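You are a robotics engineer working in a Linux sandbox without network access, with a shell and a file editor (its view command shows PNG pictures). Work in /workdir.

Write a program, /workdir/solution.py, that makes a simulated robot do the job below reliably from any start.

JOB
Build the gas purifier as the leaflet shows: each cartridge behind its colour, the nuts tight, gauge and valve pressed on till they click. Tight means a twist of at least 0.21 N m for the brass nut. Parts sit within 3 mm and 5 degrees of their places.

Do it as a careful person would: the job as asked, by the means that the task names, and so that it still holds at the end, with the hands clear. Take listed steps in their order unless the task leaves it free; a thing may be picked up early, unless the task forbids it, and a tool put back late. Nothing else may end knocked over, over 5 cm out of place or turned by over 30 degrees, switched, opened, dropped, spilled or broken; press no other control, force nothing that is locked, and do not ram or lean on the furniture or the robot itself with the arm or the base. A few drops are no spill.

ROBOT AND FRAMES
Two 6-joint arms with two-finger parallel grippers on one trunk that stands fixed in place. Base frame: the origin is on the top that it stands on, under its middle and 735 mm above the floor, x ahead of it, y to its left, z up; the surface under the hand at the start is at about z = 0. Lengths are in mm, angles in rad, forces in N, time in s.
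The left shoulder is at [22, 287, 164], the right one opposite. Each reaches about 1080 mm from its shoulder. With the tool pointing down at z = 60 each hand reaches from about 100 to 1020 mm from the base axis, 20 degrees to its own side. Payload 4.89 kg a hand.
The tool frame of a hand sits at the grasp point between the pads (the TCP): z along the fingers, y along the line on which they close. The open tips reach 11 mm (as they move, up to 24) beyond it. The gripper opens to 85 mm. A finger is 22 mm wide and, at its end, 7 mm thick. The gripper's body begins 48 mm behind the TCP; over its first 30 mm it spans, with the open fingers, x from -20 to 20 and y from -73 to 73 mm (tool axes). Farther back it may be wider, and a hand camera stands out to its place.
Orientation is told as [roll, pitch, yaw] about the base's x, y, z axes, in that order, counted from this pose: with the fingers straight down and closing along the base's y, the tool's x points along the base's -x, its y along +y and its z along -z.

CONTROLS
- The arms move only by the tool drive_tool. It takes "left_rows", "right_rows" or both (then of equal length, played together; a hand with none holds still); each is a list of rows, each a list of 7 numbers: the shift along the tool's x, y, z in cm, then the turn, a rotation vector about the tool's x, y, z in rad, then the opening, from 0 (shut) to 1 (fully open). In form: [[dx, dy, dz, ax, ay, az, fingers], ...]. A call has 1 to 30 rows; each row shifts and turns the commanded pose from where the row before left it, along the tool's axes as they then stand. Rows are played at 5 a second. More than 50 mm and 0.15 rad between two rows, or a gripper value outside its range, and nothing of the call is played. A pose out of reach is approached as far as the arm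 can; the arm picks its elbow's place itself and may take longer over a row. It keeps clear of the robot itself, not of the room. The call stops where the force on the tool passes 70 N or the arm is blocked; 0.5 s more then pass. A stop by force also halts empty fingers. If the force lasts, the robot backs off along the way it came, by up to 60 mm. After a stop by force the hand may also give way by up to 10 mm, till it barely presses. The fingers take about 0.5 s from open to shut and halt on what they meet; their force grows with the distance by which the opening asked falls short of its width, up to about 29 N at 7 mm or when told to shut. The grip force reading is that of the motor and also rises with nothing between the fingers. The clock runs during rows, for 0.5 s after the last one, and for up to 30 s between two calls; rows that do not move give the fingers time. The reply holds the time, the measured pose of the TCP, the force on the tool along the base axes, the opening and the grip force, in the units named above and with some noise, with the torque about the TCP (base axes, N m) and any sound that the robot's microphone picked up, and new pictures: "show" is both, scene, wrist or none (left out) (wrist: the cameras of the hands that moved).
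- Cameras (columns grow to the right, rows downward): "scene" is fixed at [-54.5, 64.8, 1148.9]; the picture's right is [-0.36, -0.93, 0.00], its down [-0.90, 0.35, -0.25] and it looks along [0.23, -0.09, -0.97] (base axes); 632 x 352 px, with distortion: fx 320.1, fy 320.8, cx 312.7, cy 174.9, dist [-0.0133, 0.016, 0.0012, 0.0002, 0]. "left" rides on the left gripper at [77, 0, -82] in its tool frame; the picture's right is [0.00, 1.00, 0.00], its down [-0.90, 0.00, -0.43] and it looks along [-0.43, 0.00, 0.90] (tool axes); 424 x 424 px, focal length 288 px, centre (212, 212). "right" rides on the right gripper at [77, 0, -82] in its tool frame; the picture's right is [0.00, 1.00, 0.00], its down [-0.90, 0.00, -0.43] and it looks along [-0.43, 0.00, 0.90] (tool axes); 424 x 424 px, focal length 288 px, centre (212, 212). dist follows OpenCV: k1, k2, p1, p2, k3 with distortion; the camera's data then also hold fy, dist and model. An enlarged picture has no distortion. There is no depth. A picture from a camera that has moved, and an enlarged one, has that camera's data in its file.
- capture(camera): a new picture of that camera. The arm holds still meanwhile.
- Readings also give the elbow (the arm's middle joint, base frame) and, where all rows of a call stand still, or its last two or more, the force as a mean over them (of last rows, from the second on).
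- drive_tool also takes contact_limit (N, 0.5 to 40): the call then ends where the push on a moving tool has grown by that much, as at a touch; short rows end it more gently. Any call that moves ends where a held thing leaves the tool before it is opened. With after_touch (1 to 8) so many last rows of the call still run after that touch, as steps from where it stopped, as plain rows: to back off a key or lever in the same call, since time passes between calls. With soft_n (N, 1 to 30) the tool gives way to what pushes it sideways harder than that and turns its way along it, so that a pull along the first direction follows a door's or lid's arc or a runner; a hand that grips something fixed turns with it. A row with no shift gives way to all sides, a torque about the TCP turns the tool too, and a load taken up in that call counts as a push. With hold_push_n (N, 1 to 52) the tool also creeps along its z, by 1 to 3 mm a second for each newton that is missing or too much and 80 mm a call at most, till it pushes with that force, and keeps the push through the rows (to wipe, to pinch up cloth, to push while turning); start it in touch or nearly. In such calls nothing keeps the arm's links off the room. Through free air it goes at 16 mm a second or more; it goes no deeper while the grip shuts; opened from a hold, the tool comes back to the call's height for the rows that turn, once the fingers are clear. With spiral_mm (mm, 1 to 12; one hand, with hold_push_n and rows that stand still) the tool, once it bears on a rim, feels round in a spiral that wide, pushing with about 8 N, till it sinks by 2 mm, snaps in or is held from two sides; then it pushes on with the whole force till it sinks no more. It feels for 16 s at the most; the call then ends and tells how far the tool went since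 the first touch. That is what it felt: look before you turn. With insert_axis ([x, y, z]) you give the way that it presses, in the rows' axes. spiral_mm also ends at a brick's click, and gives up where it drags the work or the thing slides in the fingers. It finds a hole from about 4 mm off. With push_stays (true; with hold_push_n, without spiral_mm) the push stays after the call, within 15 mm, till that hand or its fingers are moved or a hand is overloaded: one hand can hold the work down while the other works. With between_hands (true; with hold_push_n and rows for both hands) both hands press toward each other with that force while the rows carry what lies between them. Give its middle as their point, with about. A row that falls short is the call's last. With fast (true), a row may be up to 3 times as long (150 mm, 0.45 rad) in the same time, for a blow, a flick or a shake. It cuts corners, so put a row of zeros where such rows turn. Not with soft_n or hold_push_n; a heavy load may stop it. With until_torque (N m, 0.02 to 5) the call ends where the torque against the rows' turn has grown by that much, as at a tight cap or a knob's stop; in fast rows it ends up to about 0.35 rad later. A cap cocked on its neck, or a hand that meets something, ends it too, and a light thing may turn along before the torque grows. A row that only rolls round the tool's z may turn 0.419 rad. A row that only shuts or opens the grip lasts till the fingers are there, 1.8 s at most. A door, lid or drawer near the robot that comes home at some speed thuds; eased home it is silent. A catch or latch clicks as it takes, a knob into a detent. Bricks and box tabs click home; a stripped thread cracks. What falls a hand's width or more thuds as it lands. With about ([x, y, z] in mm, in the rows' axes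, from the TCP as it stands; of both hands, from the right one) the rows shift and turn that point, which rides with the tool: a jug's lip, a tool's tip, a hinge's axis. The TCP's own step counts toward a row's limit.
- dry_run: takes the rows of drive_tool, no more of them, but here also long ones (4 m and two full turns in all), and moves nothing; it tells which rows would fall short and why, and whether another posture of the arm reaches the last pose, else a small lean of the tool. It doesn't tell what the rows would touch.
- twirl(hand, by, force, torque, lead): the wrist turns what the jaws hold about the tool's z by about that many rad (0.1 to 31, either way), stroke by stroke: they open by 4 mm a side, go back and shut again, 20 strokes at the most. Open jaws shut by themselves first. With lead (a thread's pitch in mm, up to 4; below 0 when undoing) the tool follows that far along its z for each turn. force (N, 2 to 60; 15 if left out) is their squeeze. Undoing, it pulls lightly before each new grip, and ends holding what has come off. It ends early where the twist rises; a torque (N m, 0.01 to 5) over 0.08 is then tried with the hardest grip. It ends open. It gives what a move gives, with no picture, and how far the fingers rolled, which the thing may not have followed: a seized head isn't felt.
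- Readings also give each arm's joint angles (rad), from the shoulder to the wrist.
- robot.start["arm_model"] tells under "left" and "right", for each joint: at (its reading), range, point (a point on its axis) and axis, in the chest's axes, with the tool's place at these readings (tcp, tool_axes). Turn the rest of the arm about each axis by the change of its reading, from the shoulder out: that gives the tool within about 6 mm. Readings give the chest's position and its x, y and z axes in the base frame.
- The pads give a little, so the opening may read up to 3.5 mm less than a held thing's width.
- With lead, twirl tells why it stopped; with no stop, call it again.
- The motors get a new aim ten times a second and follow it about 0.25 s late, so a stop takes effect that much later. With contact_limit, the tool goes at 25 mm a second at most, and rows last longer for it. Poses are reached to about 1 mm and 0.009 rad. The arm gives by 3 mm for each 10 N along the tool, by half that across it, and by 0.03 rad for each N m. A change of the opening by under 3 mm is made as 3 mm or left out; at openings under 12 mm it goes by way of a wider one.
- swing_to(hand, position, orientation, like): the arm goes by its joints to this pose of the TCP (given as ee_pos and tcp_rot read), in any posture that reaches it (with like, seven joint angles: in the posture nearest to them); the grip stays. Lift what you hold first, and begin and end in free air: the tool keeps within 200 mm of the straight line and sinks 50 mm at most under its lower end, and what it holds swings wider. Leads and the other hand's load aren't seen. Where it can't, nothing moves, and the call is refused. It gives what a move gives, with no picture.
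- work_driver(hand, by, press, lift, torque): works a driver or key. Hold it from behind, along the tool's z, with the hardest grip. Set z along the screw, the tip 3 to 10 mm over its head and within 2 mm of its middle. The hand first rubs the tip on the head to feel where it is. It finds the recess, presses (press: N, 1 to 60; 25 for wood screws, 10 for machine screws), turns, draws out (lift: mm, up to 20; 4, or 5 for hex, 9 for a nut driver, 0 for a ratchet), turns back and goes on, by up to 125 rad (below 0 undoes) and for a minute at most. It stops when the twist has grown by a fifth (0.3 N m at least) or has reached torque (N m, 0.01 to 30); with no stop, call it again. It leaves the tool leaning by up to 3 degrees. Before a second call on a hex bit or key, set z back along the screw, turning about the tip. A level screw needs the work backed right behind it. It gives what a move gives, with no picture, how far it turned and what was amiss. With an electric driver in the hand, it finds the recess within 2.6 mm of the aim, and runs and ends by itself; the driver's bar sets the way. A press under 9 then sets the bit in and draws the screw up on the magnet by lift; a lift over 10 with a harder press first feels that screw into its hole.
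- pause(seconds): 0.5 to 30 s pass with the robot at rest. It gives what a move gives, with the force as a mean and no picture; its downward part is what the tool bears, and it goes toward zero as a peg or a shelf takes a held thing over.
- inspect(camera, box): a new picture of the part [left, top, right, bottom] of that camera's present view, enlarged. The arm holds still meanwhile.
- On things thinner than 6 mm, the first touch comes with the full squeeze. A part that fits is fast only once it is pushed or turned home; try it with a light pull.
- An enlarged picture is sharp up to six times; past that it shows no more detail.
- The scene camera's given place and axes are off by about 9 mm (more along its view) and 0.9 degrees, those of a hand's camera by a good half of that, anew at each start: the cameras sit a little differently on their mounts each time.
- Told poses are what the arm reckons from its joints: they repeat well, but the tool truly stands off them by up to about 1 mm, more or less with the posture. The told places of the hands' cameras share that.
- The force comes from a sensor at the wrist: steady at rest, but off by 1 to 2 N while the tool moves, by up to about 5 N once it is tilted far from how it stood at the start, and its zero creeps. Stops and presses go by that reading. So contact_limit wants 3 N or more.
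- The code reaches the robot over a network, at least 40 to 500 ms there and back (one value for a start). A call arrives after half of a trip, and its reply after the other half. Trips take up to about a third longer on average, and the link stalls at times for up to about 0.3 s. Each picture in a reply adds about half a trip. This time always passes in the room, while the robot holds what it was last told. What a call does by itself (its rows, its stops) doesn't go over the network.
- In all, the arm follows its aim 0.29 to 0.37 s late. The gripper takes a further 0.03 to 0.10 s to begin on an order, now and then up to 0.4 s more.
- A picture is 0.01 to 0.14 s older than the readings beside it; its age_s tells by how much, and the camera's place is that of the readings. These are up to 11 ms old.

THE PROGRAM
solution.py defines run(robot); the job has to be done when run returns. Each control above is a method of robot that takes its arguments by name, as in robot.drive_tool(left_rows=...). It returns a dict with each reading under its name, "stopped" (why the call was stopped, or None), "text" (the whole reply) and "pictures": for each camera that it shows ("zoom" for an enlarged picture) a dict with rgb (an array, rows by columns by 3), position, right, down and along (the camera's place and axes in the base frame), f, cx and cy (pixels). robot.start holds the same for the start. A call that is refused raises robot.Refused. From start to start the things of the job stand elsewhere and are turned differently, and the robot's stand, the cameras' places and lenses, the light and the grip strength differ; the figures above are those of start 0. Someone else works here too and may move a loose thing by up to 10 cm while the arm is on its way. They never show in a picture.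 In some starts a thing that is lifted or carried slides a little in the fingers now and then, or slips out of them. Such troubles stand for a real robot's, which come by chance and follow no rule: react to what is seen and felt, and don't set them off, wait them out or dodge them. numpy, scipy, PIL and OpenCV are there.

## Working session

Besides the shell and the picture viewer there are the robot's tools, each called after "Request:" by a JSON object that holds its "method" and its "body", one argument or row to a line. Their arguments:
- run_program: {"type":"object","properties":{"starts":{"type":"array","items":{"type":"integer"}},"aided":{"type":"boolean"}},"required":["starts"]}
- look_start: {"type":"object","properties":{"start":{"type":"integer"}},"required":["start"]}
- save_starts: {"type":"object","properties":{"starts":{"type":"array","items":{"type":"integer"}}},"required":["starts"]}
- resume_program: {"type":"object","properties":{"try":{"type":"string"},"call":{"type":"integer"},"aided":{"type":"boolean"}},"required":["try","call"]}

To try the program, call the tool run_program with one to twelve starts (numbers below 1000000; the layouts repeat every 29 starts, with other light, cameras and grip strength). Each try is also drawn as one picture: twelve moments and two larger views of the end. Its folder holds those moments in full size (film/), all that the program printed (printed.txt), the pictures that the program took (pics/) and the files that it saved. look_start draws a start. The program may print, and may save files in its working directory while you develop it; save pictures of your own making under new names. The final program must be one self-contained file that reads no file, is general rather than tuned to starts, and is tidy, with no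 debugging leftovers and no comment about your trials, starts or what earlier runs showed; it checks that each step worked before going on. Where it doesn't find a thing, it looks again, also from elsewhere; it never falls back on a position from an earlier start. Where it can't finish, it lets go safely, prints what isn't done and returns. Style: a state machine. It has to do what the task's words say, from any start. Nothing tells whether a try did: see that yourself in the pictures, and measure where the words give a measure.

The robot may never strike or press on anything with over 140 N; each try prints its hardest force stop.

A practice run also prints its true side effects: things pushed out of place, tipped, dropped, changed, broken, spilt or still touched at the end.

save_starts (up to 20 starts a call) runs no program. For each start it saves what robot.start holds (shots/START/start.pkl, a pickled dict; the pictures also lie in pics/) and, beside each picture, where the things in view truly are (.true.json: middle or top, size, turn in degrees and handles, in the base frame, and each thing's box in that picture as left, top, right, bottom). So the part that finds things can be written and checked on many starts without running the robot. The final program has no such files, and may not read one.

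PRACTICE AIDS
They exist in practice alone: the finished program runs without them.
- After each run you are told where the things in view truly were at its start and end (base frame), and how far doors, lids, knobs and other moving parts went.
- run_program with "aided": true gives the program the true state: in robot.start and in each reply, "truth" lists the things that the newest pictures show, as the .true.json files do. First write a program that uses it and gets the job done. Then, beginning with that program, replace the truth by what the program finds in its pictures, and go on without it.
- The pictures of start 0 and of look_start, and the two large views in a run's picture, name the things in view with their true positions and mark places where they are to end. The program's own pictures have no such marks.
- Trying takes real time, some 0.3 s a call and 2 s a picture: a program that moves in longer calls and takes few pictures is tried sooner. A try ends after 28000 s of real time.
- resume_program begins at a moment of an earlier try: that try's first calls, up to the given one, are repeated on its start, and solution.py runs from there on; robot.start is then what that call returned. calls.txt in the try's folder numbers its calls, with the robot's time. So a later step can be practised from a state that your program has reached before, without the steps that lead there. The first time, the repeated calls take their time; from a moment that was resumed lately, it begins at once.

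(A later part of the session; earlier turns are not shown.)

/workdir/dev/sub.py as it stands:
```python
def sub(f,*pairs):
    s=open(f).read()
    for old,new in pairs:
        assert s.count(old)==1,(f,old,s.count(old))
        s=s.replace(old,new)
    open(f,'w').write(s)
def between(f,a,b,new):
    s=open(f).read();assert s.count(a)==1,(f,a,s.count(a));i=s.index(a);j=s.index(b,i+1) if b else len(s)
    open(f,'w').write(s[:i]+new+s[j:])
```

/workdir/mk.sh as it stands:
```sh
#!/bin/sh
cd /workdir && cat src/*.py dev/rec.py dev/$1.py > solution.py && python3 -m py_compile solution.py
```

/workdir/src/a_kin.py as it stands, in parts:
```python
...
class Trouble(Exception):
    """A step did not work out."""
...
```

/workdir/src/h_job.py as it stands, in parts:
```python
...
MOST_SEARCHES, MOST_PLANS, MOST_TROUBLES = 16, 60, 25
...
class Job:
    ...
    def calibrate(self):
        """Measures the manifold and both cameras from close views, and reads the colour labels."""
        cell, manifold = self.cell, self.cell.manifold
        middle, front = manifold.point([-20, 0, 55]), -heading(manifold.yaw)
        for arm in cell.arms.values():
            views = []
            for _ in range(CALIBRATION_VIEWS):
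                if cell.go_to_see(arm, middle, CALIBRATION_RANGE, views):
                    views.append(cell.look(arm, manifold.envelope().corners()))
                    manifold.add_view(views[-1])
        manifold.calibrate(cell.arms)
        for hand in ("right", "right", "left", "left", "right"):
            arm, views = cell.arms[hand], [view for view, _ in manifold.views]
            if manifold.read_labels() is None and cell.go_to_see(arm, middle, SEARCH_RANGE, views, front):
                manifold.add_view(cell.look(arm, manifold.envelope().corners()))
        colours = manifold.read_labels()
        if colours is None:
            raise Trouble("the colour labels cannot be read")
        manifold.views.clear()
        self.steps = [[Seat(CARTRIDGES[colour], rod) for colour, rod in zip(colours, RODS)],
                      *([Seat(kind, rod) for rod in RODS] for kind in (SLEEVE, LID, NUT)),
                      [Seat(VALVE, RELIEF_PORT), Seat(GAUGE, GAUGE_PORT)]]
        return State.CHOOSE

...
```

```bash
cd /workdir && cat src/d1_manifold.py src/d2_boards.py
```

```text
# ---------------------------------------------------------------- the manifold

# Its own frame: the origin is on the table under the middle rod, x toward its back, y toward the gauge.
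BLOCK_FRONT, BLOCK_BACK, BLOCK_SIDE, BLOCK_TOP = -88.0, 40.0, 124.0, 30.0
ROD_RADIUS, ROD_TOP = 4.0, 155.0
RODS = ((0.0, 80.0), (0.0, 0.0), (0.0, -80.0))
BOSS_RADIUS, BOSS_TOP = 18.0, 42.0
PORT_AHEAD, PORT_SIDE, PORT_RADIUS, PORT_TOP = -64.0, 40.0, 4.5, 51.0
GAUGE_PORT, RELIEF_PORT = (PORT_AHEAD, PORT_SIDE), (PORT_AHEAD, -PORT_SIDE)
HEX_RADIUS, HEX_TOP = 10.2, 38.4
LABEL_COLOURS = ("blue", "orange", "black")


def manifold_edges(eye):
    corners = np.array([[BLOCK_FRONT, -BLOCK_SIDE, BLOCK_TOP], [BLOCK_BACK, -BLOCK_SIDE, BLOCK_TOP],
                        [BLOCK_BACK, BLOCK_SIDE, BLOCK_TOP], [BLOCK_FRONT, BLOCK_SIDE, BLOCK_TOP]])
    pieces = []
    for start, end in zip(corners, np.roll(corners, -1, 0)):
        edge = line_edges(start, end, unit(np.cross(end - start, UP)), LIGHTER)
        pieces += [edge.where(facing(edge, eye) > 0.1),
                   line_edges(start, end, edge.outward[0], ANY_STEP).where(facing(edge, eye) < -0.02)]
    for _, y in RODS:
        for z, inside in ((BOSS_TOP, LIGHTER), (BLOCK_TOP, -LIGHTER)):
            ring = ring_edges(np.array([0.0, y, z]), UP, BOSS_RADIUS, inside)
            pieces.append(ring.where(facing(ring, eye) > 0.15))
        pieces.append(flank_edges(np.array([0.0, y, BOSS_TOP + 5]), UP, ROD_TOP - BOSS_TOP - 20, ROD_RADIUS,
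                                  eye, -LIGHTER))
    for y in (-PORT_SIDE, PORT_SIDE):
        corners = [np.array([PORT_AHEAD, y, 0.0]) + HEX_RADIUS * heading(k * np.pi / 3) for k in range(7)]
        for start, end in zip(corners, corners[1:]):
            outward = unit(np.cross(end - start, UP))
            z = BLOCK_TOP if outward @ (eye - start) > 0 else HEX_TOP
            edge = line_edges(start + z * UP, end + z * UP, outward, YELLOWER, 2.5)
            pieces.append(edge.where(~hidden_by(edge, eye, np.array([PORT_AHEAD, y, HEX_TOP]), UP,
                                                PORT_TOP - HEX_TOP + 1, PORT_RADIUS + 1)))
    return Edges.join(pieces)


def level_pose(values):
    """The pose of an upright thing from x, y, yaw and, if given, its height over the table."""
    return np.array([values[0], values[1], values[3] if len(values) > 3 else 0.0]), yawed(values[2])


def spot_manifold(view):
    """The manifold's x, y and yaw from its pair of brass ports, and how well its edges agree."""
    count, _, stats, centres = cv2.connectedComponentsWithStats(
        ((view.colour("brass") > 75) & view.open).astype(np.uint8))
    spots = view.on_level(centres[1:], HEX_TOP + 2)
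    ports = [spot for spot, area in zip(spots, stats[1:, cv2.CC_STAT_AREA])
             if 100 < area * view.pixel_size(spot) ** 2 < 900]
    best, best_share = None, 0.0
    for gauge_port in ports:
        for valve_port in ports:
            if abs(flat_distance(gauge_port, valve_port) - 2 * PORT_SIDE) < 8:
                side = gauge_port - valve_port
                yaw = np.arctan2(-side[0], side[1])
                start = np.array([*((gauge_port + valve_port) / 2 - PORT_AHEAD * heading(yaw))[:2], yaw])
                values, share = fit_pose([view], manifold_edges, level_pose, start, np.array([5.0, 5.0, 0.05]),
                                         (5, 3, 2))
                shown = view.sample(view.open, view.project(
                    level_pose(values)[0] + manifold_edges(1e3 * UP).points @ yawed(values[2]).T)[None]).mean()
                if share * min(1.0, shown / 0.7) > best_share:
                    best, best_share = values, share * min(1.0, shown / 0.7)
    return best, best_share


class Manifold:
    """Where the manifold stands, for each hand as that hand reckons."""

    def __init__(self, values):
        self.by_hand = {hand: np.append(values[:3], 0.0) for hand in HANDS}
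        self.views = []
        self.stand_at(values)

    def stand_at(self, values):
        """Sets up its solids: the block, the lugs and hose nipples on its ends, the rods and the ports."""
        self.values = np.array(values[:3], float)
        self.block = [self.box([BLOCK_FRONT, -BLOCK_SIDE, 0], [BLOCK_BACK, BLOCK_SIDE, BLOCK_TOP]),
                      self.box([-38, -BLOCK_SIDE - 22, 0], [32, BLOCK_SIDE + 22, 24])]
        self.pins = {spot: Post(self.point([*spot, 0]), ROD_RADIUS, ROD_TOP) for spot in RODS}
        self.pins.update({spot: Post(self.point([*spot, 0]), PORT_RADIUS, PORT_TOP)
                          for spot in (GAUGE_PORT, RELIEF_PORT)})
        self.solids = self.block + list(self.pins.values())

    @property
    def yaw(self):
        return self.values[2]

    def point(self, local, hand=None):
        place, axes = level_pose(self.values if hand is None else self.by_hand[hand])
        return place + np.asarray(local, float) @ axes.T

    def box(self, low, high):
        low, high = np.array(low, float), np.array(high, float)
        return Box(self.point((low + high) / 2), yawed(self.yaw), (high - low) / 2)

    def envelope(self):
        return self.box([BLOCK_FRONT, -BLOCK_SIDE, 0], [BLOCK_BACK, BLOCK_SIDE, ROD_TOP])

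    def add_view(self, view):
        """Keeps a view for the calibration if the manifold shows well in it."""
        values, share = spot_manifold(view)
        if share < 0.5 or flat_distance(values, self.values) > 40:
            values, share = fit_pose([view], manifold_edges, level_pose, self.by_hand[view.arm.name],
                                     np.array([8.0, 8.0, 0.02, 4.0]), (12, 8, 5, 3, 2))
        if share >= 0.5:
            self.views.append((view, values))
        return share >= 0.5

    def calibrate(self, arms):
        """Solves for the manifold's pose and for how both cameras sit on their mounts."""
        spread = np.array([1e3, 1e3, 10.0] + [4.0, 4.0, 4.0, 0.007, 0.007, 0.007, 0.8, 0.8, 0.002, 0.6] * 2)
        start = np.concatenate([self.values, np.zeros(20)])
        values, poses = start, [pose for _, pose in self.views]

        def of_hand(v, hand):
            own = v[3 + 10 * HANDS.index(hand):][:10]
            return own[:6], np.append(v[:3], 0.0) + own[6:]

        for reach in (4, 3, 2):
            sightings = []
            for (view, _), pose in zip(self.views, poses):
                place, axes = level_pose(pose)
                sightings.append(sight_edges(view, manifold_edges((view.place - place) @ axes), place, axes, reach))

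            def misfit(v):
                parts = []
                for s in sightings:
                    error, pose = of_hand(v, s.view.arm.name)
                    parts.append(s.misfit(*level_pose(pose), error) * s.weights)
                return np.concatenate(parts)

            values = robust_fit(misfit, values, lambda v: 1.5 * (v - start) / spread, 30.0 if reach == 4 else 1.5)
            values = robust_fit(misfit, values, lambda v: 1.5 * (v - start) / spread, 1.0)
            for hand in HANDS:
                arms[hand].mount_error, self.by_hand[hand] = of_hand(values, hand)
            for view, _ in self.views:
                view.refresh()
            poses = [self.by_hand[view.arm.name] for view, _ in self.views]
        self.stand_at(values)
        self.views = [(view, pose) for (view, _), pose in zip(self.views, poses)]
        return float(np.median(np.abs(misfit(values))))

    def read_labels(self):
        """The colour on the front of the block before each rod, or None while that is in doubt."""
        total, weight = np.zeros((2, len(RODS), len(LABEL_COLOURS)))
        for view, _ in self.views:
            for k, (_, side) in enumerate(RODS):
                points = self.point([[BLOCK_FRONT, side + y, z] for y in range(-32, 33, 4) for z in (10, 15, 20)],
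                                    view.arm.name)
                squareness = unit(points[0] - view.place) @ heading(self.yaw)
                if squareness > 0.2:
                    pixels = view.project(points)[None]
                    shown = squareness * view.sample(view.open, pixels)[0]
                    red, _, blue = view.sample(view.tones(), pixels)[0].T
                    tint = (red - blue) / (red + blue + 0.1)
                    total[k] += [shown @ step_up(-tint, 0.08, 0.2), shown @ step_up(tint, 0.08, 0.2),
                                 shown @ step_up(np.abs(tint), 0.2, 0.08)]
                    weight[k] += shown.sum()
        shares = total / (weight + 5)
        ranked = sorted(permutations(range(3)), key=lambda order: -shares[range(3), order].sum())
        if shares[range(3), ranked[0]].sum() - shares[range(3), ranked[1]].sum() < 0.4:
            return None
        return [LABEL_COLOURS[k] for k in ranked[0]]


# ---------------------------------------------------------------- leaflets

def features(view):
    if "features" not in view.cache:
        grey = cv2.cvtColor(np.clip(view.tones() * 220, 0, 255).astype(np.uint8), cv2.COLOR_RGB2GRAY)
        keys, descriptors = cv2.SIFT_create(contrastThreshold=0.015, sigma=1.2).detectAndCompute(
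            grey, view.open.astype(np.uint8))
        rays = unit(view.rays(np.array([key.pt for key in keys]).reshape(-1, 2) - 0.25))
        view.cache["features"] = rays.astype(np.float32), descriptors
    return view.cache["features"]


def raised_points(views):
    """Points well above the table, triangulated from the features that two views share."""
    points = [np.zeros((0, 3))]
    for k, first in enumerate(views):
        for second in views[:k]:
            base = (second.place - first.place).astype(np.float32)
            (rays_a, marks_a), (rays_b, marks_b) = features(first), features(second)
            if np.linalg.norm(base) < 60 or min(len(rays_a), len(rays_b)) < 2:
                continue
            cosine = rays_a @ rays_b.T
            sine2 = np.maximum(1 - cosine ** 2, 1e-6)
            depth_a = ((rays_a @ base)[:, None] - cosine * (rays_b @ base)) / sine2
            z = float(first.place[2]) + depth_a * rays_a[:, 2:]
            off_plane = np.abs(unit(np.cross(base, rays_a)).astype(np.float32) @ rays_b.T)
            possible = (off_plane < 0.03) & (sine2 > 0.01) & (depth_a > 80) & (z > -30) & (z < 330)
            unlike = np.sqrt(np.maximum(dot(marks_a, marks_a)[:, None] - 2 * marks_a @ marks_b.T
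                                        + dot(marks_b, marks_b), 0))
            unlike = np.where(possible, unlike, 420.0)
            best, next_best = np.partition(unlike, 1, axis=1)[:, :2].T
            match = unlike.argmin(1)
            good = (best < 0.75 * next_best) & (unlike.argmin(0)[match] == np.arange(len(match)))
            points.append(first.place + depth_a[good, match[good]][:, None] * rays_a[good])
    points = np.vstack(points)
    return points[(points[:, 2] > 15) & (np.hypot(points[:, 0], points[:, 1]) < 1400)]


BOARD_WIDTH, BOARD_TOP, BOARD_SLOPE, BOARD_DEPTH = 420.0, 265.0, 0.51, 193.0


@dataclass(eq=False)
class Board:
    """A standing leaflet: `place` is the middle of its front edge, and it leans back along `yaw`."""
    place: np.ndarray
    yaw: float
    half_width: float

    def distance(self, p):
        x, y, z = np.moveaxis((p - self.place) @ yawed(self.yaw), -1, 0)
        back_slope = (BOARD_DEPTH - BOARD_SLOPE * BOARD_TOP) / BOARD_TOP
        section = np.max([(BOARD_SLOPE * z - x) / np.hypot(1, BOARD_SLOPE), z - BOARD_TOP,
                          (x - BOARD_DEPTH + back_slope * z) / np.hypot(1, back_slope)], 0)
        return corner_distance(section, np.abs(y) - self.half_width)

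    def corners(self):
        section = [(0.0, 0.0), (BOARD_SLOPE * BOARD_TOP, BOARD_TOP), (BOARD_DEPTH, 0.0)]
        local = [[x, side * self.half_width, z] for x, z in section for side in (-1, 1)]
        return self.place + np.array(local) @ yawed(self.yaw).T


def find_boards(points):
    """The leaning sheets in a cloud of points."""
    boards = []
    while len(points) > 30 and len(boards) < 3:
        most, best = 0, None
        for yaw in np.radians(np.arange(0, 360, 2)):
            x, y, z = (points @ yawed(yaw)).T
            counts, xs, ys = np.histogram2d(x - BOARD_SLOPE * z, y, (500, 150), [[-1500, 1500]] * 2,
                                            weights=np.minimum(z / 100, 1))
            counts = ndimage.uniform_filter(counts, (3, 21), mode="constant") * 63
            i, j = np.unravel_index(counts.argmax(), counts.shape)
            if counts[i, j] > most:
                most, best = counts[i, j], (yaw, xs[i] + 3, ys[j] + 10)
        if most < 25:
            break
        yaw, front, middle = best
        for _ in range(4):
            x, y, z = (points @ yawed(yaw)).T
            on = (np.abs(x - BOARD_SLOPE * z - front) < 12) & (np.abs(y - middle) < 235) & (z < BOARD_TOP + 15)
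            slope = np.polyfit(y[on], (x - BOARD_SLOPE * z)[on], 1)[0]
            yaw -= slope
            x, y, z = (points[on] @ yawed(yaw)).T
            front, (low, high) = np.median(x - BOARD_SLOPE * z), np.percentile(y, [0.7, 99.3])
            middle = (low + high) / 2
        unseen = max(0.0, BOARD_WIDTH - 35 - (high - low)) / 2
        board = Board(yawed(yaw) @ [front, middle, 0.0], yaw, BOARD_WIDTH / 2 + 4 + unseen)
        if (z > 130).sum() < 30 or high - low < 120:
            break
        boards.append(board)
        points = points[(board.distance(points) > 40) & ~on]
    return boards
```

```bash
cd /workdir && cat > /tmp/p.py <<'EOF'
import sys;sys.path.insert(0,'dev')
from sub import *
sub('src/h_job.py',('''        if colours is None:
            raise Trouble("the colour labels cannot be read")
        manifold.views.clear()
''','''        manifold.views.clear()
        if colours is None:
            self.troubles += MOST_TROUBLES // 3
            raise Trouble("the colour labels cannot be read")
'''))
EOF
python3 /tmp/p.py && ./mk.sh full
```

```text
(no output)
```

Request:
{"method": "run_program", "body": {
  "starts": [24,15,22,5,6,10,11,12,13,14],
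  "aided": true
}}

```text
start 24: the program ran to its end; ended at 1539 s after 543 calls; force stops 0; side effects: none; picture: runs/028_start24/film.png
truly, at the start (base frame, mm): drying cartridge middle [179.0, 80.0, 42.0], turned -75.0 degrees; column sleeve middle [312.0, 190.0, 50.0], turned 31.0 degrees; column lid middle [355.0, -458.0, 11.0], turned -3.0 degrees; oxygen cartridge middle [92.0, 167.0, 42.0], turned -118.0 degrees; column sleeve middle [357.0, 1.0, 50.0], turned 102.0 degrees; column lid middle [328.0, -223.0, 11.0], turned 77.0 degrees; carbon cartridge middle [82.0, -178.0, 42.0], turned -103.0 degrees; column sleeve middle [245.0, -2.0, 50.0], turned -146.0 degrees; column lid middle [368.0, -328.0, 11.0], turned -84.0 degrees; brass nut middle [291.0, -395.0, 9.0], turned -121.0 degrees; brass nut middle [215.0, -424.0, 9.0], turned -99.0 degrees; brass nut middle [165.0, -522.0, 9.0], turned -79.0 degrees; pressure gauge middle [453.0, -387.0, 18.0], turned -91.0 degrees; relief valve middle [363.0, -528.0, 20.0], turned -111.0 degrees; purifier leaflet middle [531.0, -115.0, 133.0], turned -86.0 degrees
truly, at the end (base frame, mm): drying cartridge middle [254.0, -139.0, 80.0], turned -105.0 degrees; column sleeve middle [254.0, -139.0, 80.0], turned 16.0 degrees; column lid middle [254.0, -300.0, 133.0], turned 102.0 degrees; oxygen cartridge middle [254.0, -219.0, 80.0], turned -163.0 degrees; column sleeve middle [254.0, -299.0, 80.0], turned 116.0 degrees; column lid middle [254.0, -220.0, 133.0], turned -43.0 degrees; carbon cartridge middle [254.0, -299.0, 80.0], turned -163.0 degrees; column sleeve middle [254.0, -221.0, 80.0], turned -145.0 degrees; column lid middle [254.0, -140.0, 133.0], turned -19.0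 degrees; brass nut middle [254.0, -300.0, 152.0], turned -50.0 degrees; brass nut middle [254.0, -220.0, 152.0], turned -85.0 degrees; brass nut middle [254.0, -140.0, 152.0], turned -105.0 degrees; pressure gauge middle [190.0, -180.0, 53.0], turned -15.0 degrees; relief valve middle [190.0, -260.0, 55.0], turned 54.0 degrees
truly, parts that move: brown sample box lid flap turns from 90 (shut) to 0 (open) degrees: 0 at the start, 0 to 0 on the way, 0 at the end; brown sample box right lid wing turns from 90 (shut) to 0 (open) degrees: 0 at the start, 0 to 0 on the way, 0 at the end
The purifier is built.

start 15: the program ran to its end; ended at 1321 s after 493 calls; force stops 0; side effects: none; picture: runs/028_start15/film.png
truly, at the start (base frame, mm): drying cartridge middle [313.0, 258.0, 42.0], turned 164.0 degrees; column sleeve middle [394.0, -80.0, 50.0], turned -17.0 degrees; column lid middle [241.0, -524.0, 11.0], turned -23.0 degrees; oxygen cartridge middle [207.0, 310.0, 42.0], turned -101.0 degrees; column sleeve middle [78.0, 51.0, 50.0], turned -2.0 degrees; carbon cartridge middle [151.0, 61.0, 42.0], turned -67.0 degrees; column sleeve middle [323.0, 118.0, 50.0], turned 75.0 degrees; column lid middle [322.0, -479.0, 11.0], turned -70.0 degrees; brass nut middle [343.0, -290.0, 9.0], turned -57.0 degrees; brass nut middle [136.0, -324.0, 9.0], turned -61.0 degrees; brass nut middle [197.0, -368.0, 9.0], turned -125.0 degrees; pressure gauge middle [285.0, -269.0, 18.0], turned -90.0 degrees; relief valve middle [458.0, -348.0, 20.0], turned -95.0 degrees; purifier leaflet middle [551.0, -94.0, 133.0], turned -88.0 degrees
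truly, at the end (base frame, mm): drying cartridge middle [303.0, 10.0, 80.0], turned 149.0 degrees; column sleeve middle [304.0, -150.0, 80.0], turned -92.0 degrees; column lid middle [303.0, -150.0, 133.0], turned 82.0 degrees; oxygen cartridge middle [304.0, -70.0, 80.0], turned -131.0 degrees; column sleeve middle [304.0, -70.0, 80.0], turned 177.0 degrees; column lid middle [304.0, 10.0, 133.0], turned 134.0 degrees; carbon cartridge middle [304.0, -150.0, 80.0], turned 158.0 degrees; column sleeve middle [305.0, 10.0, 80.0], turned 76.0 degrees; column lid middle [304.0, -70.0, 133.0], turned 4.0 degrees; brass nut middle [304.0, 10.0, 152.0], turned -64.0 degrees; brass nut middle [304.0, -70.0, 152.0], turned -115.0 degrees; brass nut middle [304.0, -150.0, 152.0], turned 172.0 degrees; pressure gauge middle [240.0, -30.0, 53.0], turned -150.0 degrees; relief valve middle [240.0, -110.0, 55.0], turned -5.0 degrees
truly, parts that move: brown sample box lid flap turns from 90 (shut) to 0 (open) degrees: 0 at the start, 0 to 0 on the way, 0 at the end; brown sample box right lid wing turns from 90 (shut) to 0 (open) degrees: 0 at the start, 0 to 0 on the way, 0 at the end
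The purifier is built.

start 22: the program ran to its end; ended at 1472 s after 584 calls; force stops 0; side effects: none; picture: runs/028_start22/film.png
truly, at the start (base frame, mm): drying cartridge middle [169.0, 2.0, 42.0], turned 75.0 degrees; column sleeve middle [402.0, 87.0, 50.0], turned 150.0 degrees; column lid middle [382.0, 4.0, 11.0], turned 72.0 degrees; oxygen cartridge middle [189.0, 165.0, 42.0], turned -118.0 degrees; column sleeve middle [62.0, 106.0, 50.0], turned -57.0 degrees; column lid middle [395.0, -278.0, 11.0], turned -79.0 degrees; carbon cartridge middle [328.0, 101.0, 42.0], turned -102.0 degrees; column sleeve middle [443.0, 348.0, 50.0], turned -33.0 degrees; column lid middle [70.0, -195.0, 11.0], turned -87.0 degrees; brass nut middle [243.0, -310.0, 9.0], turned -117.0 degrees; pressure gauge middle [306.0, -380.0, 18.0], turned -128.0 degrees; relief valve middle [435.0, -395.0, 14.0], turned -130.0 degrees; pellet case middle [620.0, -520.0, 9.0], turned -8.0 degrees; brown sample box lid flap middle [704.0, -570.0, 2.0], turned to 0.0 degrees (shut 90.0, open 0.0); purifier leaflet middle [580.0, -113.0, 133.0], turned -96.0 degrees; wafer case middle [620.0, -640.0, 9.0], turned 6.0 degrees
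truly, at the end (base frame, mm): drying cartridge middle [303.0, -39.0, 80.0], turned 61.0 degrees; column sleeve middle [304.0, -121.0, 80.0], turned 165.0 degrees; column lid middle [304.0, -40.0, 133.0], turned -57.0 degrees; oxygen cartridge middle [305.0, -120.0, 80.0], turned -153.0 degrees; column sleeve middle [304.0, -200.0, 80.0], turned -86.0 degrees; column lid middle [304.0, -200.0, 133.0], turned -34.0 degrees; carbon cartridge middle [305.0, -201.0, 80.0], turned -133.0 degrees; column sleeve middle [304.0, -39.0, 80.0], turned -49.0 degrees; column lid middle [304.0, -121.0, 133.0], turned -88.0 degrees; brass nut middle [304.0, -120.0, 152.0], turned -176.0 degrees; brass nut middle [304.0, -200.0, 152.0], turned -179.0 degrees; brass nut middle [304.0, -40.0, 152.0], turned 125.0 degrees; pressure gauge middle [240.0, -80.0, 53.0], turned -113.0 degrees; relief valve middle [241.0, -160.0, 56.0], turned 76.0 degrees
truly, parts that move: brown sample box lid flap turns from 90 (shut) to 0 (open) degrees: 0 at the start, 0 to 0 on the way, 0 at the end; brown sample box right lid wing turns from 90 (shut) to 0 (open) degrees: 0 at the start, 0 to 0 on the way, 0 at the end
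carry: the oxygen cartridge slipped out of the fingers
The purifier is built.

start 5: the program ran to its end; ended at 1409 s after 506 calls; force stops 0; side effects: none; picture: runs/028_start5/film.png
truly, at the start (base frame, mm): drying cartridge middle [187.0, 90.0, 42.0], turned 63.0 degrees; column sleeve middle [439.0, 57.0, 50.0], turned -168.0 degrees; column lid middle [322.0, -414.0, 11.0], turned 16.0 degrees; oxygen cartridge middle [282.0, 256.0, 42.0], turned 107.0 degrees; column sleeve middle [401.0, 180.0, 50.0], turned -8.0 degrees; column lid middle [427.0, -40.0, 11.0], turned 121.0 degrees; carbon cartridge middle [286.0, 137.0, 42.0], turned -70.0 degrees; column sleeve middle [160.0, 287.0, 50.0], turned 17.0 degrees; column lid middle [192.0, -342.0, 11.0], turned 12.0 degrees; brass nut middle [339.0, -300.0, 9.0], turned -84.0 degrees; brass nut middle [192.0, -257.0, 9.0], turned -63.0 degrees; pressure gauge middle [447.0, -254.0, 18.0], turned 165.0 degrees; relief valve middle [507.0, -271.0, 20.0], turned -64.0 degrees; purifier leaflet middle [605.0, -22.0, 133.0], turned -91.0 degrees
truly, at the end (base frame, mm): drying cartridge middle [304.0, 9.0, 80.0], turned 48.0 degrees; column sleeve middle [304.0, -151.0, 80.0], turned -154.0 degrees; column lid middle [304.0, -150.0, 133.0], turned 89.0 degrees; oxygen cartridge middle [303.0, -70.0, 80.0], turned 122.0 degrees; column sleeve middle [304.0, 10.0, 80.0], turned -8.0 degrees; column lid middle [304.0, 11.0, 133.0], turned 105.0 degrees; carbon cartridge middle [304.0, -150.0, 80.0], turned -101.0 degrees; column sleeve middle [305.0, -70.0, 80.0], turned -43.0 degrees; column lid middle [304.0, -70.0, 133.0], turned 41.0 degrees; brass nut middle [304.0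, 10.0, 152.0], turned -82.0 degrees; brass nut middle [304.0, -150.0, 152.0], turned -117.0 degrees; brass nut middle [304.0, -70.0, 152.0], turned 102.0 degrees; pressure gauge middle [240.0, -30.0, 53.0], turned 165.0 degrees; relief valve middle [240.0, -110.0, 55.0], turned -110.0 degrees
truly, parts that move: brown sample box lid flap turns from 90 (shut) to 0 (open) degrees: 0 at the start, 0 to 0 on the way, 0 at the end
The purifier is built.

start 6: the program ran to its end; ended at 1083 s after 509 calls; force stops 0; side effects: none; picture: runs/028_start6/film.png
truly, at the start (base frame, mm): drying cartridge middle [151.0, 267.0, 42.0], turned -96.0 degrees; column sleeve middle [371.0, 319.0, 50.0], turned -22.0 degrees; column lid middle [63.0, -252.0, 11.0], turned -112.0 degrees; oxygen cartridge middle [241.0, 327.0, 42.0], turned 130.0 degrees; column sleeve middle [237.0, 516.0, 50.0], turned 111.0 degrees; column lid middle [416.0, -29.0, 11.0], turned 155.0 degrees; carbon cartridge middle [175.0, 139.0, 42.0], turned -72.0 degrees; column sleeve middle [413.0, 172.0, 50.0], turned -126.0 degrees; column lid middle [233.0, -446.0, 11.0], turned 9.0 degrees; brass nut middle [335.0, -158.0, 9.0], turned 129.0 degrees; brass nut middle [129.0, -134.0, 9.0], turned -93.0 degrees; brass nut middle [170.0, -216.0, 9.0], turned -62.0 degrees; pressure gauge middle [395.0, -192.0, 18.0], turned -87.0 degrees; relief valve middle [468.0, -226.0, 20.0], turned -109.0 degrees; purifier leaflet middle [591.0, 42.0, 133.0], turned -90.0 degrees; pellet case middle [620.0, -370.0, 9.0], turned -8.0 degrees
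truly, at the end (base frame, mm): 
truly, parts that move: brown sample box right lid wing turns from 90 (shut) to 0 (open) degrees: 0 at the start, 0 to 0 on the way, 0 at the end; brown sample box right back ear turns from 90 (shut) to 0 (open) degrees: 0 at the start, 0 to 0 on the way, 0 at the end
survey: the left arm was stopped: stopped in row 10 (left hand): the arm was blocked (upper arm on something outside); the commanded pose is now the measured one
survey: the left arm was stopped: stopped in row 3 (left hand): the arm was blocked (upper arm on something outside); the commanded pose is now the measured one
survey: the left arm was stopped: stopped in row 5 (left hand): the arm was blocked (upper arm on something outside); the commanded pose is now the measured one
survey: the left arm was stopped: stopped in row 2 (left hand): the arm was blocked (upper arm on something outside); the commanded pose is now the measured one
survey: the left arm was stopped: stopped in row 5 (left hand): the arm was blocked (upper arm on something outside); the commanded pose is now the measured one
survey: the left arm was stopped: stopped in row 4 (left hand): the arm was blocked (upper arm on something outside); the commanded pose is now the measured one
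survey: the left arm was stopped: stopped in row 4 (left hand): the arm was blocked (upper arm on something outside); the commanded pose is now the measured one
survey: the left arm was stopped: stopped in row 4 (left hand): the arm was blocked (upper arm on something outside); the commanded pose is now the measured one
survey: the left arm was stopped: stopped in row 4 (left hand): the arm was blocked (upper arm on something outside); the commanded pose is now the measured one
survey: the left arm was stopped: stopped in row 7 (left hand): the arm was blocked (upper arm on something outside); the commanded pose is now the measured one
survey: the left arm was stopped: stopped in row 6 (left hand): the arm was blocked (upper arm on something outside); the commanded pose is now the measured one
survey: the left arm was stopped: stopped in row 6 (left hand): the arm was blocked (upper arm on something outside); the commanded pose is now the measured one
survey: the left arm was stopped: stopped in row 3 (left hand): the arm was blocked (upper arm on something outside); the commanded pose is now the measured one
Not done: lid, brass nut, brass nut, brass nut, relief valve, gauge.

start 10: the program ran to its end; ended at 1424 s after 503 calls; force stops 0; side effects: none; picture: runs/028_start10/film.png
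truly, at the start (base frame, mm): drying cartridge middle [167.0, 219.0, 42.0], turned -122.0 degrees; column sleeve middle [125.0, -114.0, 50.0], turned 137.0 degrees; column lid middle [435.0, -414.0, 11.0], turned 16.0 degrees; oxygen cartridge middle [297.0, 309.0, 42.0], turned -59.0 degrees; column sleeve middle [99.0, 100.0, 50.0], turned -67.0 degrees; column lid middle [324.0, -424.0, 11.0], turned -139.0 degrees; carbon cartridge middle [111.0, 17.0, 42.0], turned -61.0 degrees; column sleeve middle [416.0, 336.0, 50.0], turned 165.0 degrees; column lid middle [45.0, -246.0, 11.0], turned 20.0 degrees; brass nut middle [142.0, -230.0, 9.0], turned 163.0 degrees; brass nut middle [272.0, -331.0, 9.0], turned -79.0 degrees; brass nut middle [206.0, -335.0, 9.0], turned -156.0 degrees; pressure gauge middle [484.0, -274.0, 18.0], turned -136.0 degrees; relief valve middle [342.0, -347.0, 20.0], turned -56.0 degrees; model leaflet middle [930.0, 391.0, 133.0], turned 180.0 degrees; purifier leaflet middle [546.0, 39.0, 133.0], turned -101.0 degrees
truly, at the end (base frame, mm): drying cartridge middle [304.0, 11.0, 80.0], turned -167.0 degrees; column sleeve middle [304.0, -69.0, 80.0], turned 137.0 degrees; column lid middle [304.0, -70.0, 133.0], turned 91.0 degrees; oxygen cartridge middle [304.0, -71.0, 80.0], turned -104.0 degrees; column sleeve middle [305.0, -150.0, 80.0], turned -97.0 degrees; column lid middle [304.0, -151.0, 133.0], turned -19.0 degrees; carbon cartridge middle [304.0, -151.0, 80.0], turned 44.0 degrees; column sleeve middle [304.0, 10.0, 80.0], turned 150.0 degrees; column lid middle [303.0, 10.0, 133.0], turned -24.0 degrees; brass nut middle [304.0, 10.0, 152.0], turned 116.0 degrees; brass nut middle [304.0, -150.0, 152.0],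 turned -95.0 degrees; brass nut middle [304.0, -70.0, 152.0], turned -157.0 degrees; pressure gauge middle [240.0, -30.0, 53.0], turned -136.0 degrees; relief valve middle [240.0, -110.0, 55.0], turned 8.0 degrees
The purifier is built.

start 11: the program ran to its end; ended at 1399 s after 580 calls; force stops 0; side effects: none; picture: runs/028_start11/film.png
truly, at the start (base frame, mm): drying cartridge middle [103.0, 243.0, 42.0], turned -104.0 degrees; column sleeve middle [404.0, 115.0, 50.0], turned 167.0 degrees; column lid middle [323.0, -276.0, 11.0], turned 107.0 degrees; oxygen cartridge middle [334.0, 333.0, 42.0], turned -126.0 degrees; column sleeve middle [442.0, 321.0, 50.0], turned -90.0 degrees; column lid middle [157.0, -304.0, 11.0], turned -78.0 degrees; carbon cartridge middle [357.0, 229.0, 42.0], turned 18.0 degrees; column sleeve middle [132.0, 62.0, 50.0], turned 117.0 degrees; column lid middle [194.0, -456.0, 11.0], turned 122.0 degrees; brass nut middle [195.0, -140.0, 9.0], turned -53.0 degrees; brass nut middle [191.0, -207.0, 9.0], turned -98.0 degrees; brass nut middle [230.0, -318.0, 9.0], turned -105.0 degrees; pressure gauge middle [313.0, -195.0, 18.0], turned 12.0 degrees; relief valve middle [397.0, -152.0, 20.0], turned -126.0 degrees; pellet case middle [620.0, -370.0, 9.0], turned -8.0 degrees; purifier leaflet middle [585.0, -9.0, 133.0], turned -92.0 degrees
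truly, at the end (base frame, mm): drying cartridge middle [303.0, 110.0, 80.0], turned 121.0 degrees; column sleeve middle [304.0, 31.0, 80.0], turned -178.0 degrees; column lid middle [304.0, -50.0, 134.0], turned 107.0 degrees; oxygen cartridge middle [304.0, 30.0, 80.0], turned -141.0 degrees; column sleeve middle [305.0, 110.0, 80.0], turned -98.0 degrees; column lid middle [304.0, 30.0, 133.0], turned -94.0 degrees; carbon cartridge middle [305.0, -51.0, 80.0], turned -27.0 degrees; column sleeve middle [304.0, -50.0, 80.0], turned 102.0 degrees; column lid middle [304.0, 110.0, 133.0], turned -179.0 degrees; brass nut middle [744.0, 616.0, 14.0], turned 0.0 degrees; brass nut middle [304.0, 30.0, 152.0], turned -75.0 degrees; brass nut middle [304.0, 110.0, 152.0], turned -171.0 degrees; pressure gauge middle [313.0, -195.0, 18.0], turned 12.0 degrees; relief valve middle [397.0, -152.0, 20.0], turned -126.0 degrees
m was blocked (upper arm on something outside); the commanded pose is now the measured one
approach: the left arm was stopped: stopped in row 2 (left hand): the arm was blocked (upper arm on something outside); the commanded pose is now the measured one
approach: the left arm was stopped: stopped in row 2 (left hand): the arm was blocked (upper arm on something outside); the commanded pose is now the measured one
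approach: the left arm was stopped: stopped in row 2 (left hand): the arm was blocked (upper arm on something outside); the commanded pose is now the measured one
approach: the left arm was stopped: stopped in row 2 (left hand): the arm was blocked (upper arm on something outside); the commanded pose is now the measured one
approach: the left arm was stopped: stopped in row 2 (left hand): the arm was blocked (upper arm on something outside); the commanded pose is now the measured one
approach: the left arm was stopped: stopped in row 2 (left hand): the arm was blocked (upper arm on something outside); the commanded pose is now the measured one
approach: the left arm was stopped: stopped in row 2 (left hand): the arm was blocked (upper arm on something outside); the commanded pose is now the measured one
approach: the left arm was stopped: stopped in row 2 (left hand): the arm was blocked (upper arm on something outside); the commanded pose is now the measured one
approach: the left arm was stopped: stopped in row 2 (left hand): the arm was blocked (upper arm on something outside); the commanded pose is now the measured one
approach: the left arm was stopped: stopped in row 2 (left hand): the arm was blocked (upper arm on something outside); the commanded pose is now the measured one
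approach: the left arm was stopped: stopped in row 2 (left hand): the arm was blocked (upper arm on something outside); the commanded pose is now the measured one
approach: the left arm was stopped: stopped in row 2 (left hand): the arm was blocked (upper arm on something outside); the commanded pose is now the measured one
approach: the left arm was stopped: stopped in row 2 (left hand): the arm was blocked (upper arm on something outside); the commanded pose is now the measured one
grasp: the sleeve slipped out of the fingers
carry: the sleeve has shifted in the fingers
set_down: the right arm did not reach its aim: it fell short
recover: the right arm did not reach its aim: it fell short
tighten: the nut does not come tight
Not done: brass nut, relief valve, gauge.

start 12: the program ran to its end; ended at 1369 s after 553 calls; force stops 0; side effects: none; picture: runs/028_start12/film.png
truly, at the start (base frame, mm): drying cartridge middle [122.0, 209.0, 42.0], turned -53.0 degrees; column sleeve middle [186.0, -26.0, 50.0], turned 101.0 degrees; column lid middle [75.0, -118.0, 11.0], turned -104.0 degrees; oxygen cartridge middle [251.0, 311.0, 42.0], turned -51.0 degrees; column sleeve middle [319.0, 307.0, 50.0], turned 172.0 degrees; column lid middle [287.0, -502.0, 11.0], turned 80.0 degrees; carbon cartridge middle [298.0, 189.0, 42.0], turned -143.0 degrees; column sleeve middle [100.0, 133.0, 50.0], turned -160.0 degrees; column lid middle [409.0, -70.0, 11.0], turned -76.0 degrees; brass nut middle [218.0, -255.0, 9.0], turned -32.0 degrees; brass nut middle [181.0, -372.0, 9.0], turned -94.0 degrees; brass nut middle [299.0, -413.0, 9.0], turned 41.0 degrees; pressure gauge middle [312.0, -259.0, 18.0], turned -53.0 degrees; relief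 valve middle [379.0, -338.0, 20.0], turned -68.0 degrees; purifier leaflet middle [583.0, -62.0, 133.0], turned -84.0 degrees
truly, at the end (base frame, mm): drying cartridge middle [304.0, 10.0, 80.0], turned -98.0 degrees; column sleeve middle [304.0, -70.0, 80.0], turned 101.0 degrees; column lid middle [304.0, 10.0, 133.0], turned -149.0 degrees; oxygen cartridge middle [303.0, -70.0, 80.0], turned -22.0 degrees; column sleeve middle [304.0, 10.0, 80.0], turned 157.0 degrees; column lid middle [304.0, -149.0, 133.0], turned -175.0 degrees; carbon cartridge middle [305.0, -150.0, 80.0], turned 172.0 degrees; column sleeve middle [304.0, -150.0, 80.0], turned 170.0 degrees; column lid middle [304.0, -70.0, 133.0], turned -167.0 degrees; brass nut middle [304.0, -150.0, 152.0], turned -82.0 degrees; brass nut middle [304.0, 10.0, 152.0], turned 179.0 degrees; brass nut middle [304.0, -70.0, 152.0], turned 56.0 degrees; pressure gauge middle [240.0, -30.0, 53.0], turned -142.0 degrees; relief valve middle [240.0, -110.0, 55.0], turned -53.0 degrees
The purifier is built.

start 13: the program ran to its end; ended at 1293 s after 527 calls; force stops 0; side effects: none; picture: runs/028_start13/film.png
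truly, at the start (base frame, mm): drying cartridge middle [391.0, 167.0, 42.0], turned -35.0 degrees; column sleeve middle [186.0, -168.0, 50.0], turned -21.0 degrees; oxygen cartridge middle [222.0, 253.0, 42.0], turned 70.0 degrees; column sleeve middle [149.0, 18.0, 50.0], turned -119.0 degrees; column lid middle [408.0, -187.0, 11.0], turned 107.0 degrees; carbon cartridge middle [215.0, 104.0, 42.0], turned 64.0 degrees; column sleeve middle [318.0, 285.0, 50.0], turned -19.0 degrees; column lid middle [203.0, -299.0, 11.0], turned -116.0 degrees; brass nut middle [305.0, -302.0, 9.0], turned 60.0 degrees; brass nut middle [111.0, -286.0, 9.0], turned -70.0 degrees; pressure gauge middle [407.0, -302.0, 18.0], turned -56.0 degrees; relief valve middle [286.0, -377.0, 20.0], turned -105.0 degrees; purifier leaflet middle [576.0, -109.0, 133.0], turned -91.0 degrees; wafer case middle [620.0, -590.0, 9.0], turned 6.0 degrees; pellet case middle [620.0, -470.0, 9.0], turned -8.0 degrees
truly, at the end (base frame, mm): drying cartridge middle [305.0, 10.0, 80.0], turned -51.0 degrees; column sleeve middle [303.0, 9.0, 80.0], turned -6.0 degrees; column lid middle [304.0, -69.0, 133.0], turned 2.0 degrees; oxygen cartridge middle [305.0, -70.0, 80.0], turned 40.0 degrees; column sleeve middle [304.0, -150.0, 80.0], turned -89.0 degrees; column lid middle [304.0, 9.0, 133.0], turned 121.0 degrees; carbon cartridge middle [303.0, -150.0, 80.0], turned 3.0 degrees; column sleeve middle [305.0, -70.0, 80.0], turned -20.0 degrees; column lid middle [304.0, -149.0, 133.0], turned -101.0 degrees; brass nut middle [304.0, 10.0, 152.0], turned 19.0 degrees; brass nut middle [304.0, -150.0, 152.0], turned -172.0 degrees; brass nut middle [304.0, -70.0, 152.0], turned -112.0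 degrees; pressure gauge middle [240.0, -30.0, 53.0], turned -56.0 degrees; relief valve middle [241.0, -110.0, 55.0], turned -120.0 degrees
truly, parts that move: brown sample box lid flap turns from 90 (shut) to 0 (open) degrees: 0 at the start, 0 to 0 on the way, 0 at the end
The purifier is built.

start 14: the program ran to its end; ended at 1374 s after 550 calls; force stops 0; side effects: none; picture: runs/028_start14/film.png
truly, at the start (base frame, mm): drying cartridge middle [210.0, 194.0, 42.0], turned -105.0 degrees; column sleeve middle [85.0, 184.0, 50.0], turned 148.0 degrees; column lid middle [251.0, -525.0, 11.0], turned 82.0 degrees; column sleeve middle [316.0, 206.0, 50.0], turned 27.0 degrees; column lid middle [457.0, -431.0, 11.0], turned -48.0 degrees; carbon cartridge middle [166.0, 8.0, 42.0], turned -76.0 degrees; column sleeve middle [103.0, -59.0, 50.0], turned -11.0 degrees; column lid middle [236.0, -312.0, 11.0], turned 95.0 degrees; brass nut middle [94.0, -227.0, 9.0], turned -63.0 degrees; brass nut middle [173.0, -278.0, 9.0], turned -170.0 degrees; brass nut middle [172.0, -385.0, 9.0], turned -101.0 degrees; pressure gauge middle [361.0, -311.0, 18.0], turned -83.0 degrees; relief valve middle [376.0, -405.0, 14.0], turned 94.0 degrees; purifier leaflet middle [540.0, -36.0, 133.0], turned -90.0 degrees; pellet case middle [620.0, -470.0, 9.0], turned -8.0 degrees; box leaflet middle [930.0, -261.0, 133.0], turned 0.0 degrees
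truly, at the end (base frame, mm): drying cartridge middle [304.0, 9.0, 80.0], turned -135.0 degrees; column sleeve middle [305.0, -150.0, 80.0], turned 117.0 degrees; column lid middle [305.0, -149.0, 133.0], turned -158.0 degrees; oxygen cartridge middle [303.0, -70.0, 80.0], turned 44.0 degrees; column sleeve middle [304.0, 10.0, 80.0], turned 12.0 degrees; column lid middle [304.0, -70.0, 133.0], turned 27.0 degrees; carbon cartridge middle [305.0, -150.0, 80.0], turned -91.0 degrees; column sleeve middle [304.0, -69.0, 80.0], turned -56.0 degrees; column lid middle [304.0, 10.0, 133.0], turned 125.0 degrees; brass nut middle [304.0, 10.0, 152.0], turned -148.0 degrees; brass nut middle [304.0, -70.0, 152.0], turned 130.0 degrees; brass nut middle [304.0, -150.0, 152.0], turned -73.0 degrees; pressure gauge middle [240.0, -30.0, 53.0], turned -82.0 degrees; relief valve middle [240.0, -110.0, 55.0], turned -90.0 degrees
The purifier is built.
```

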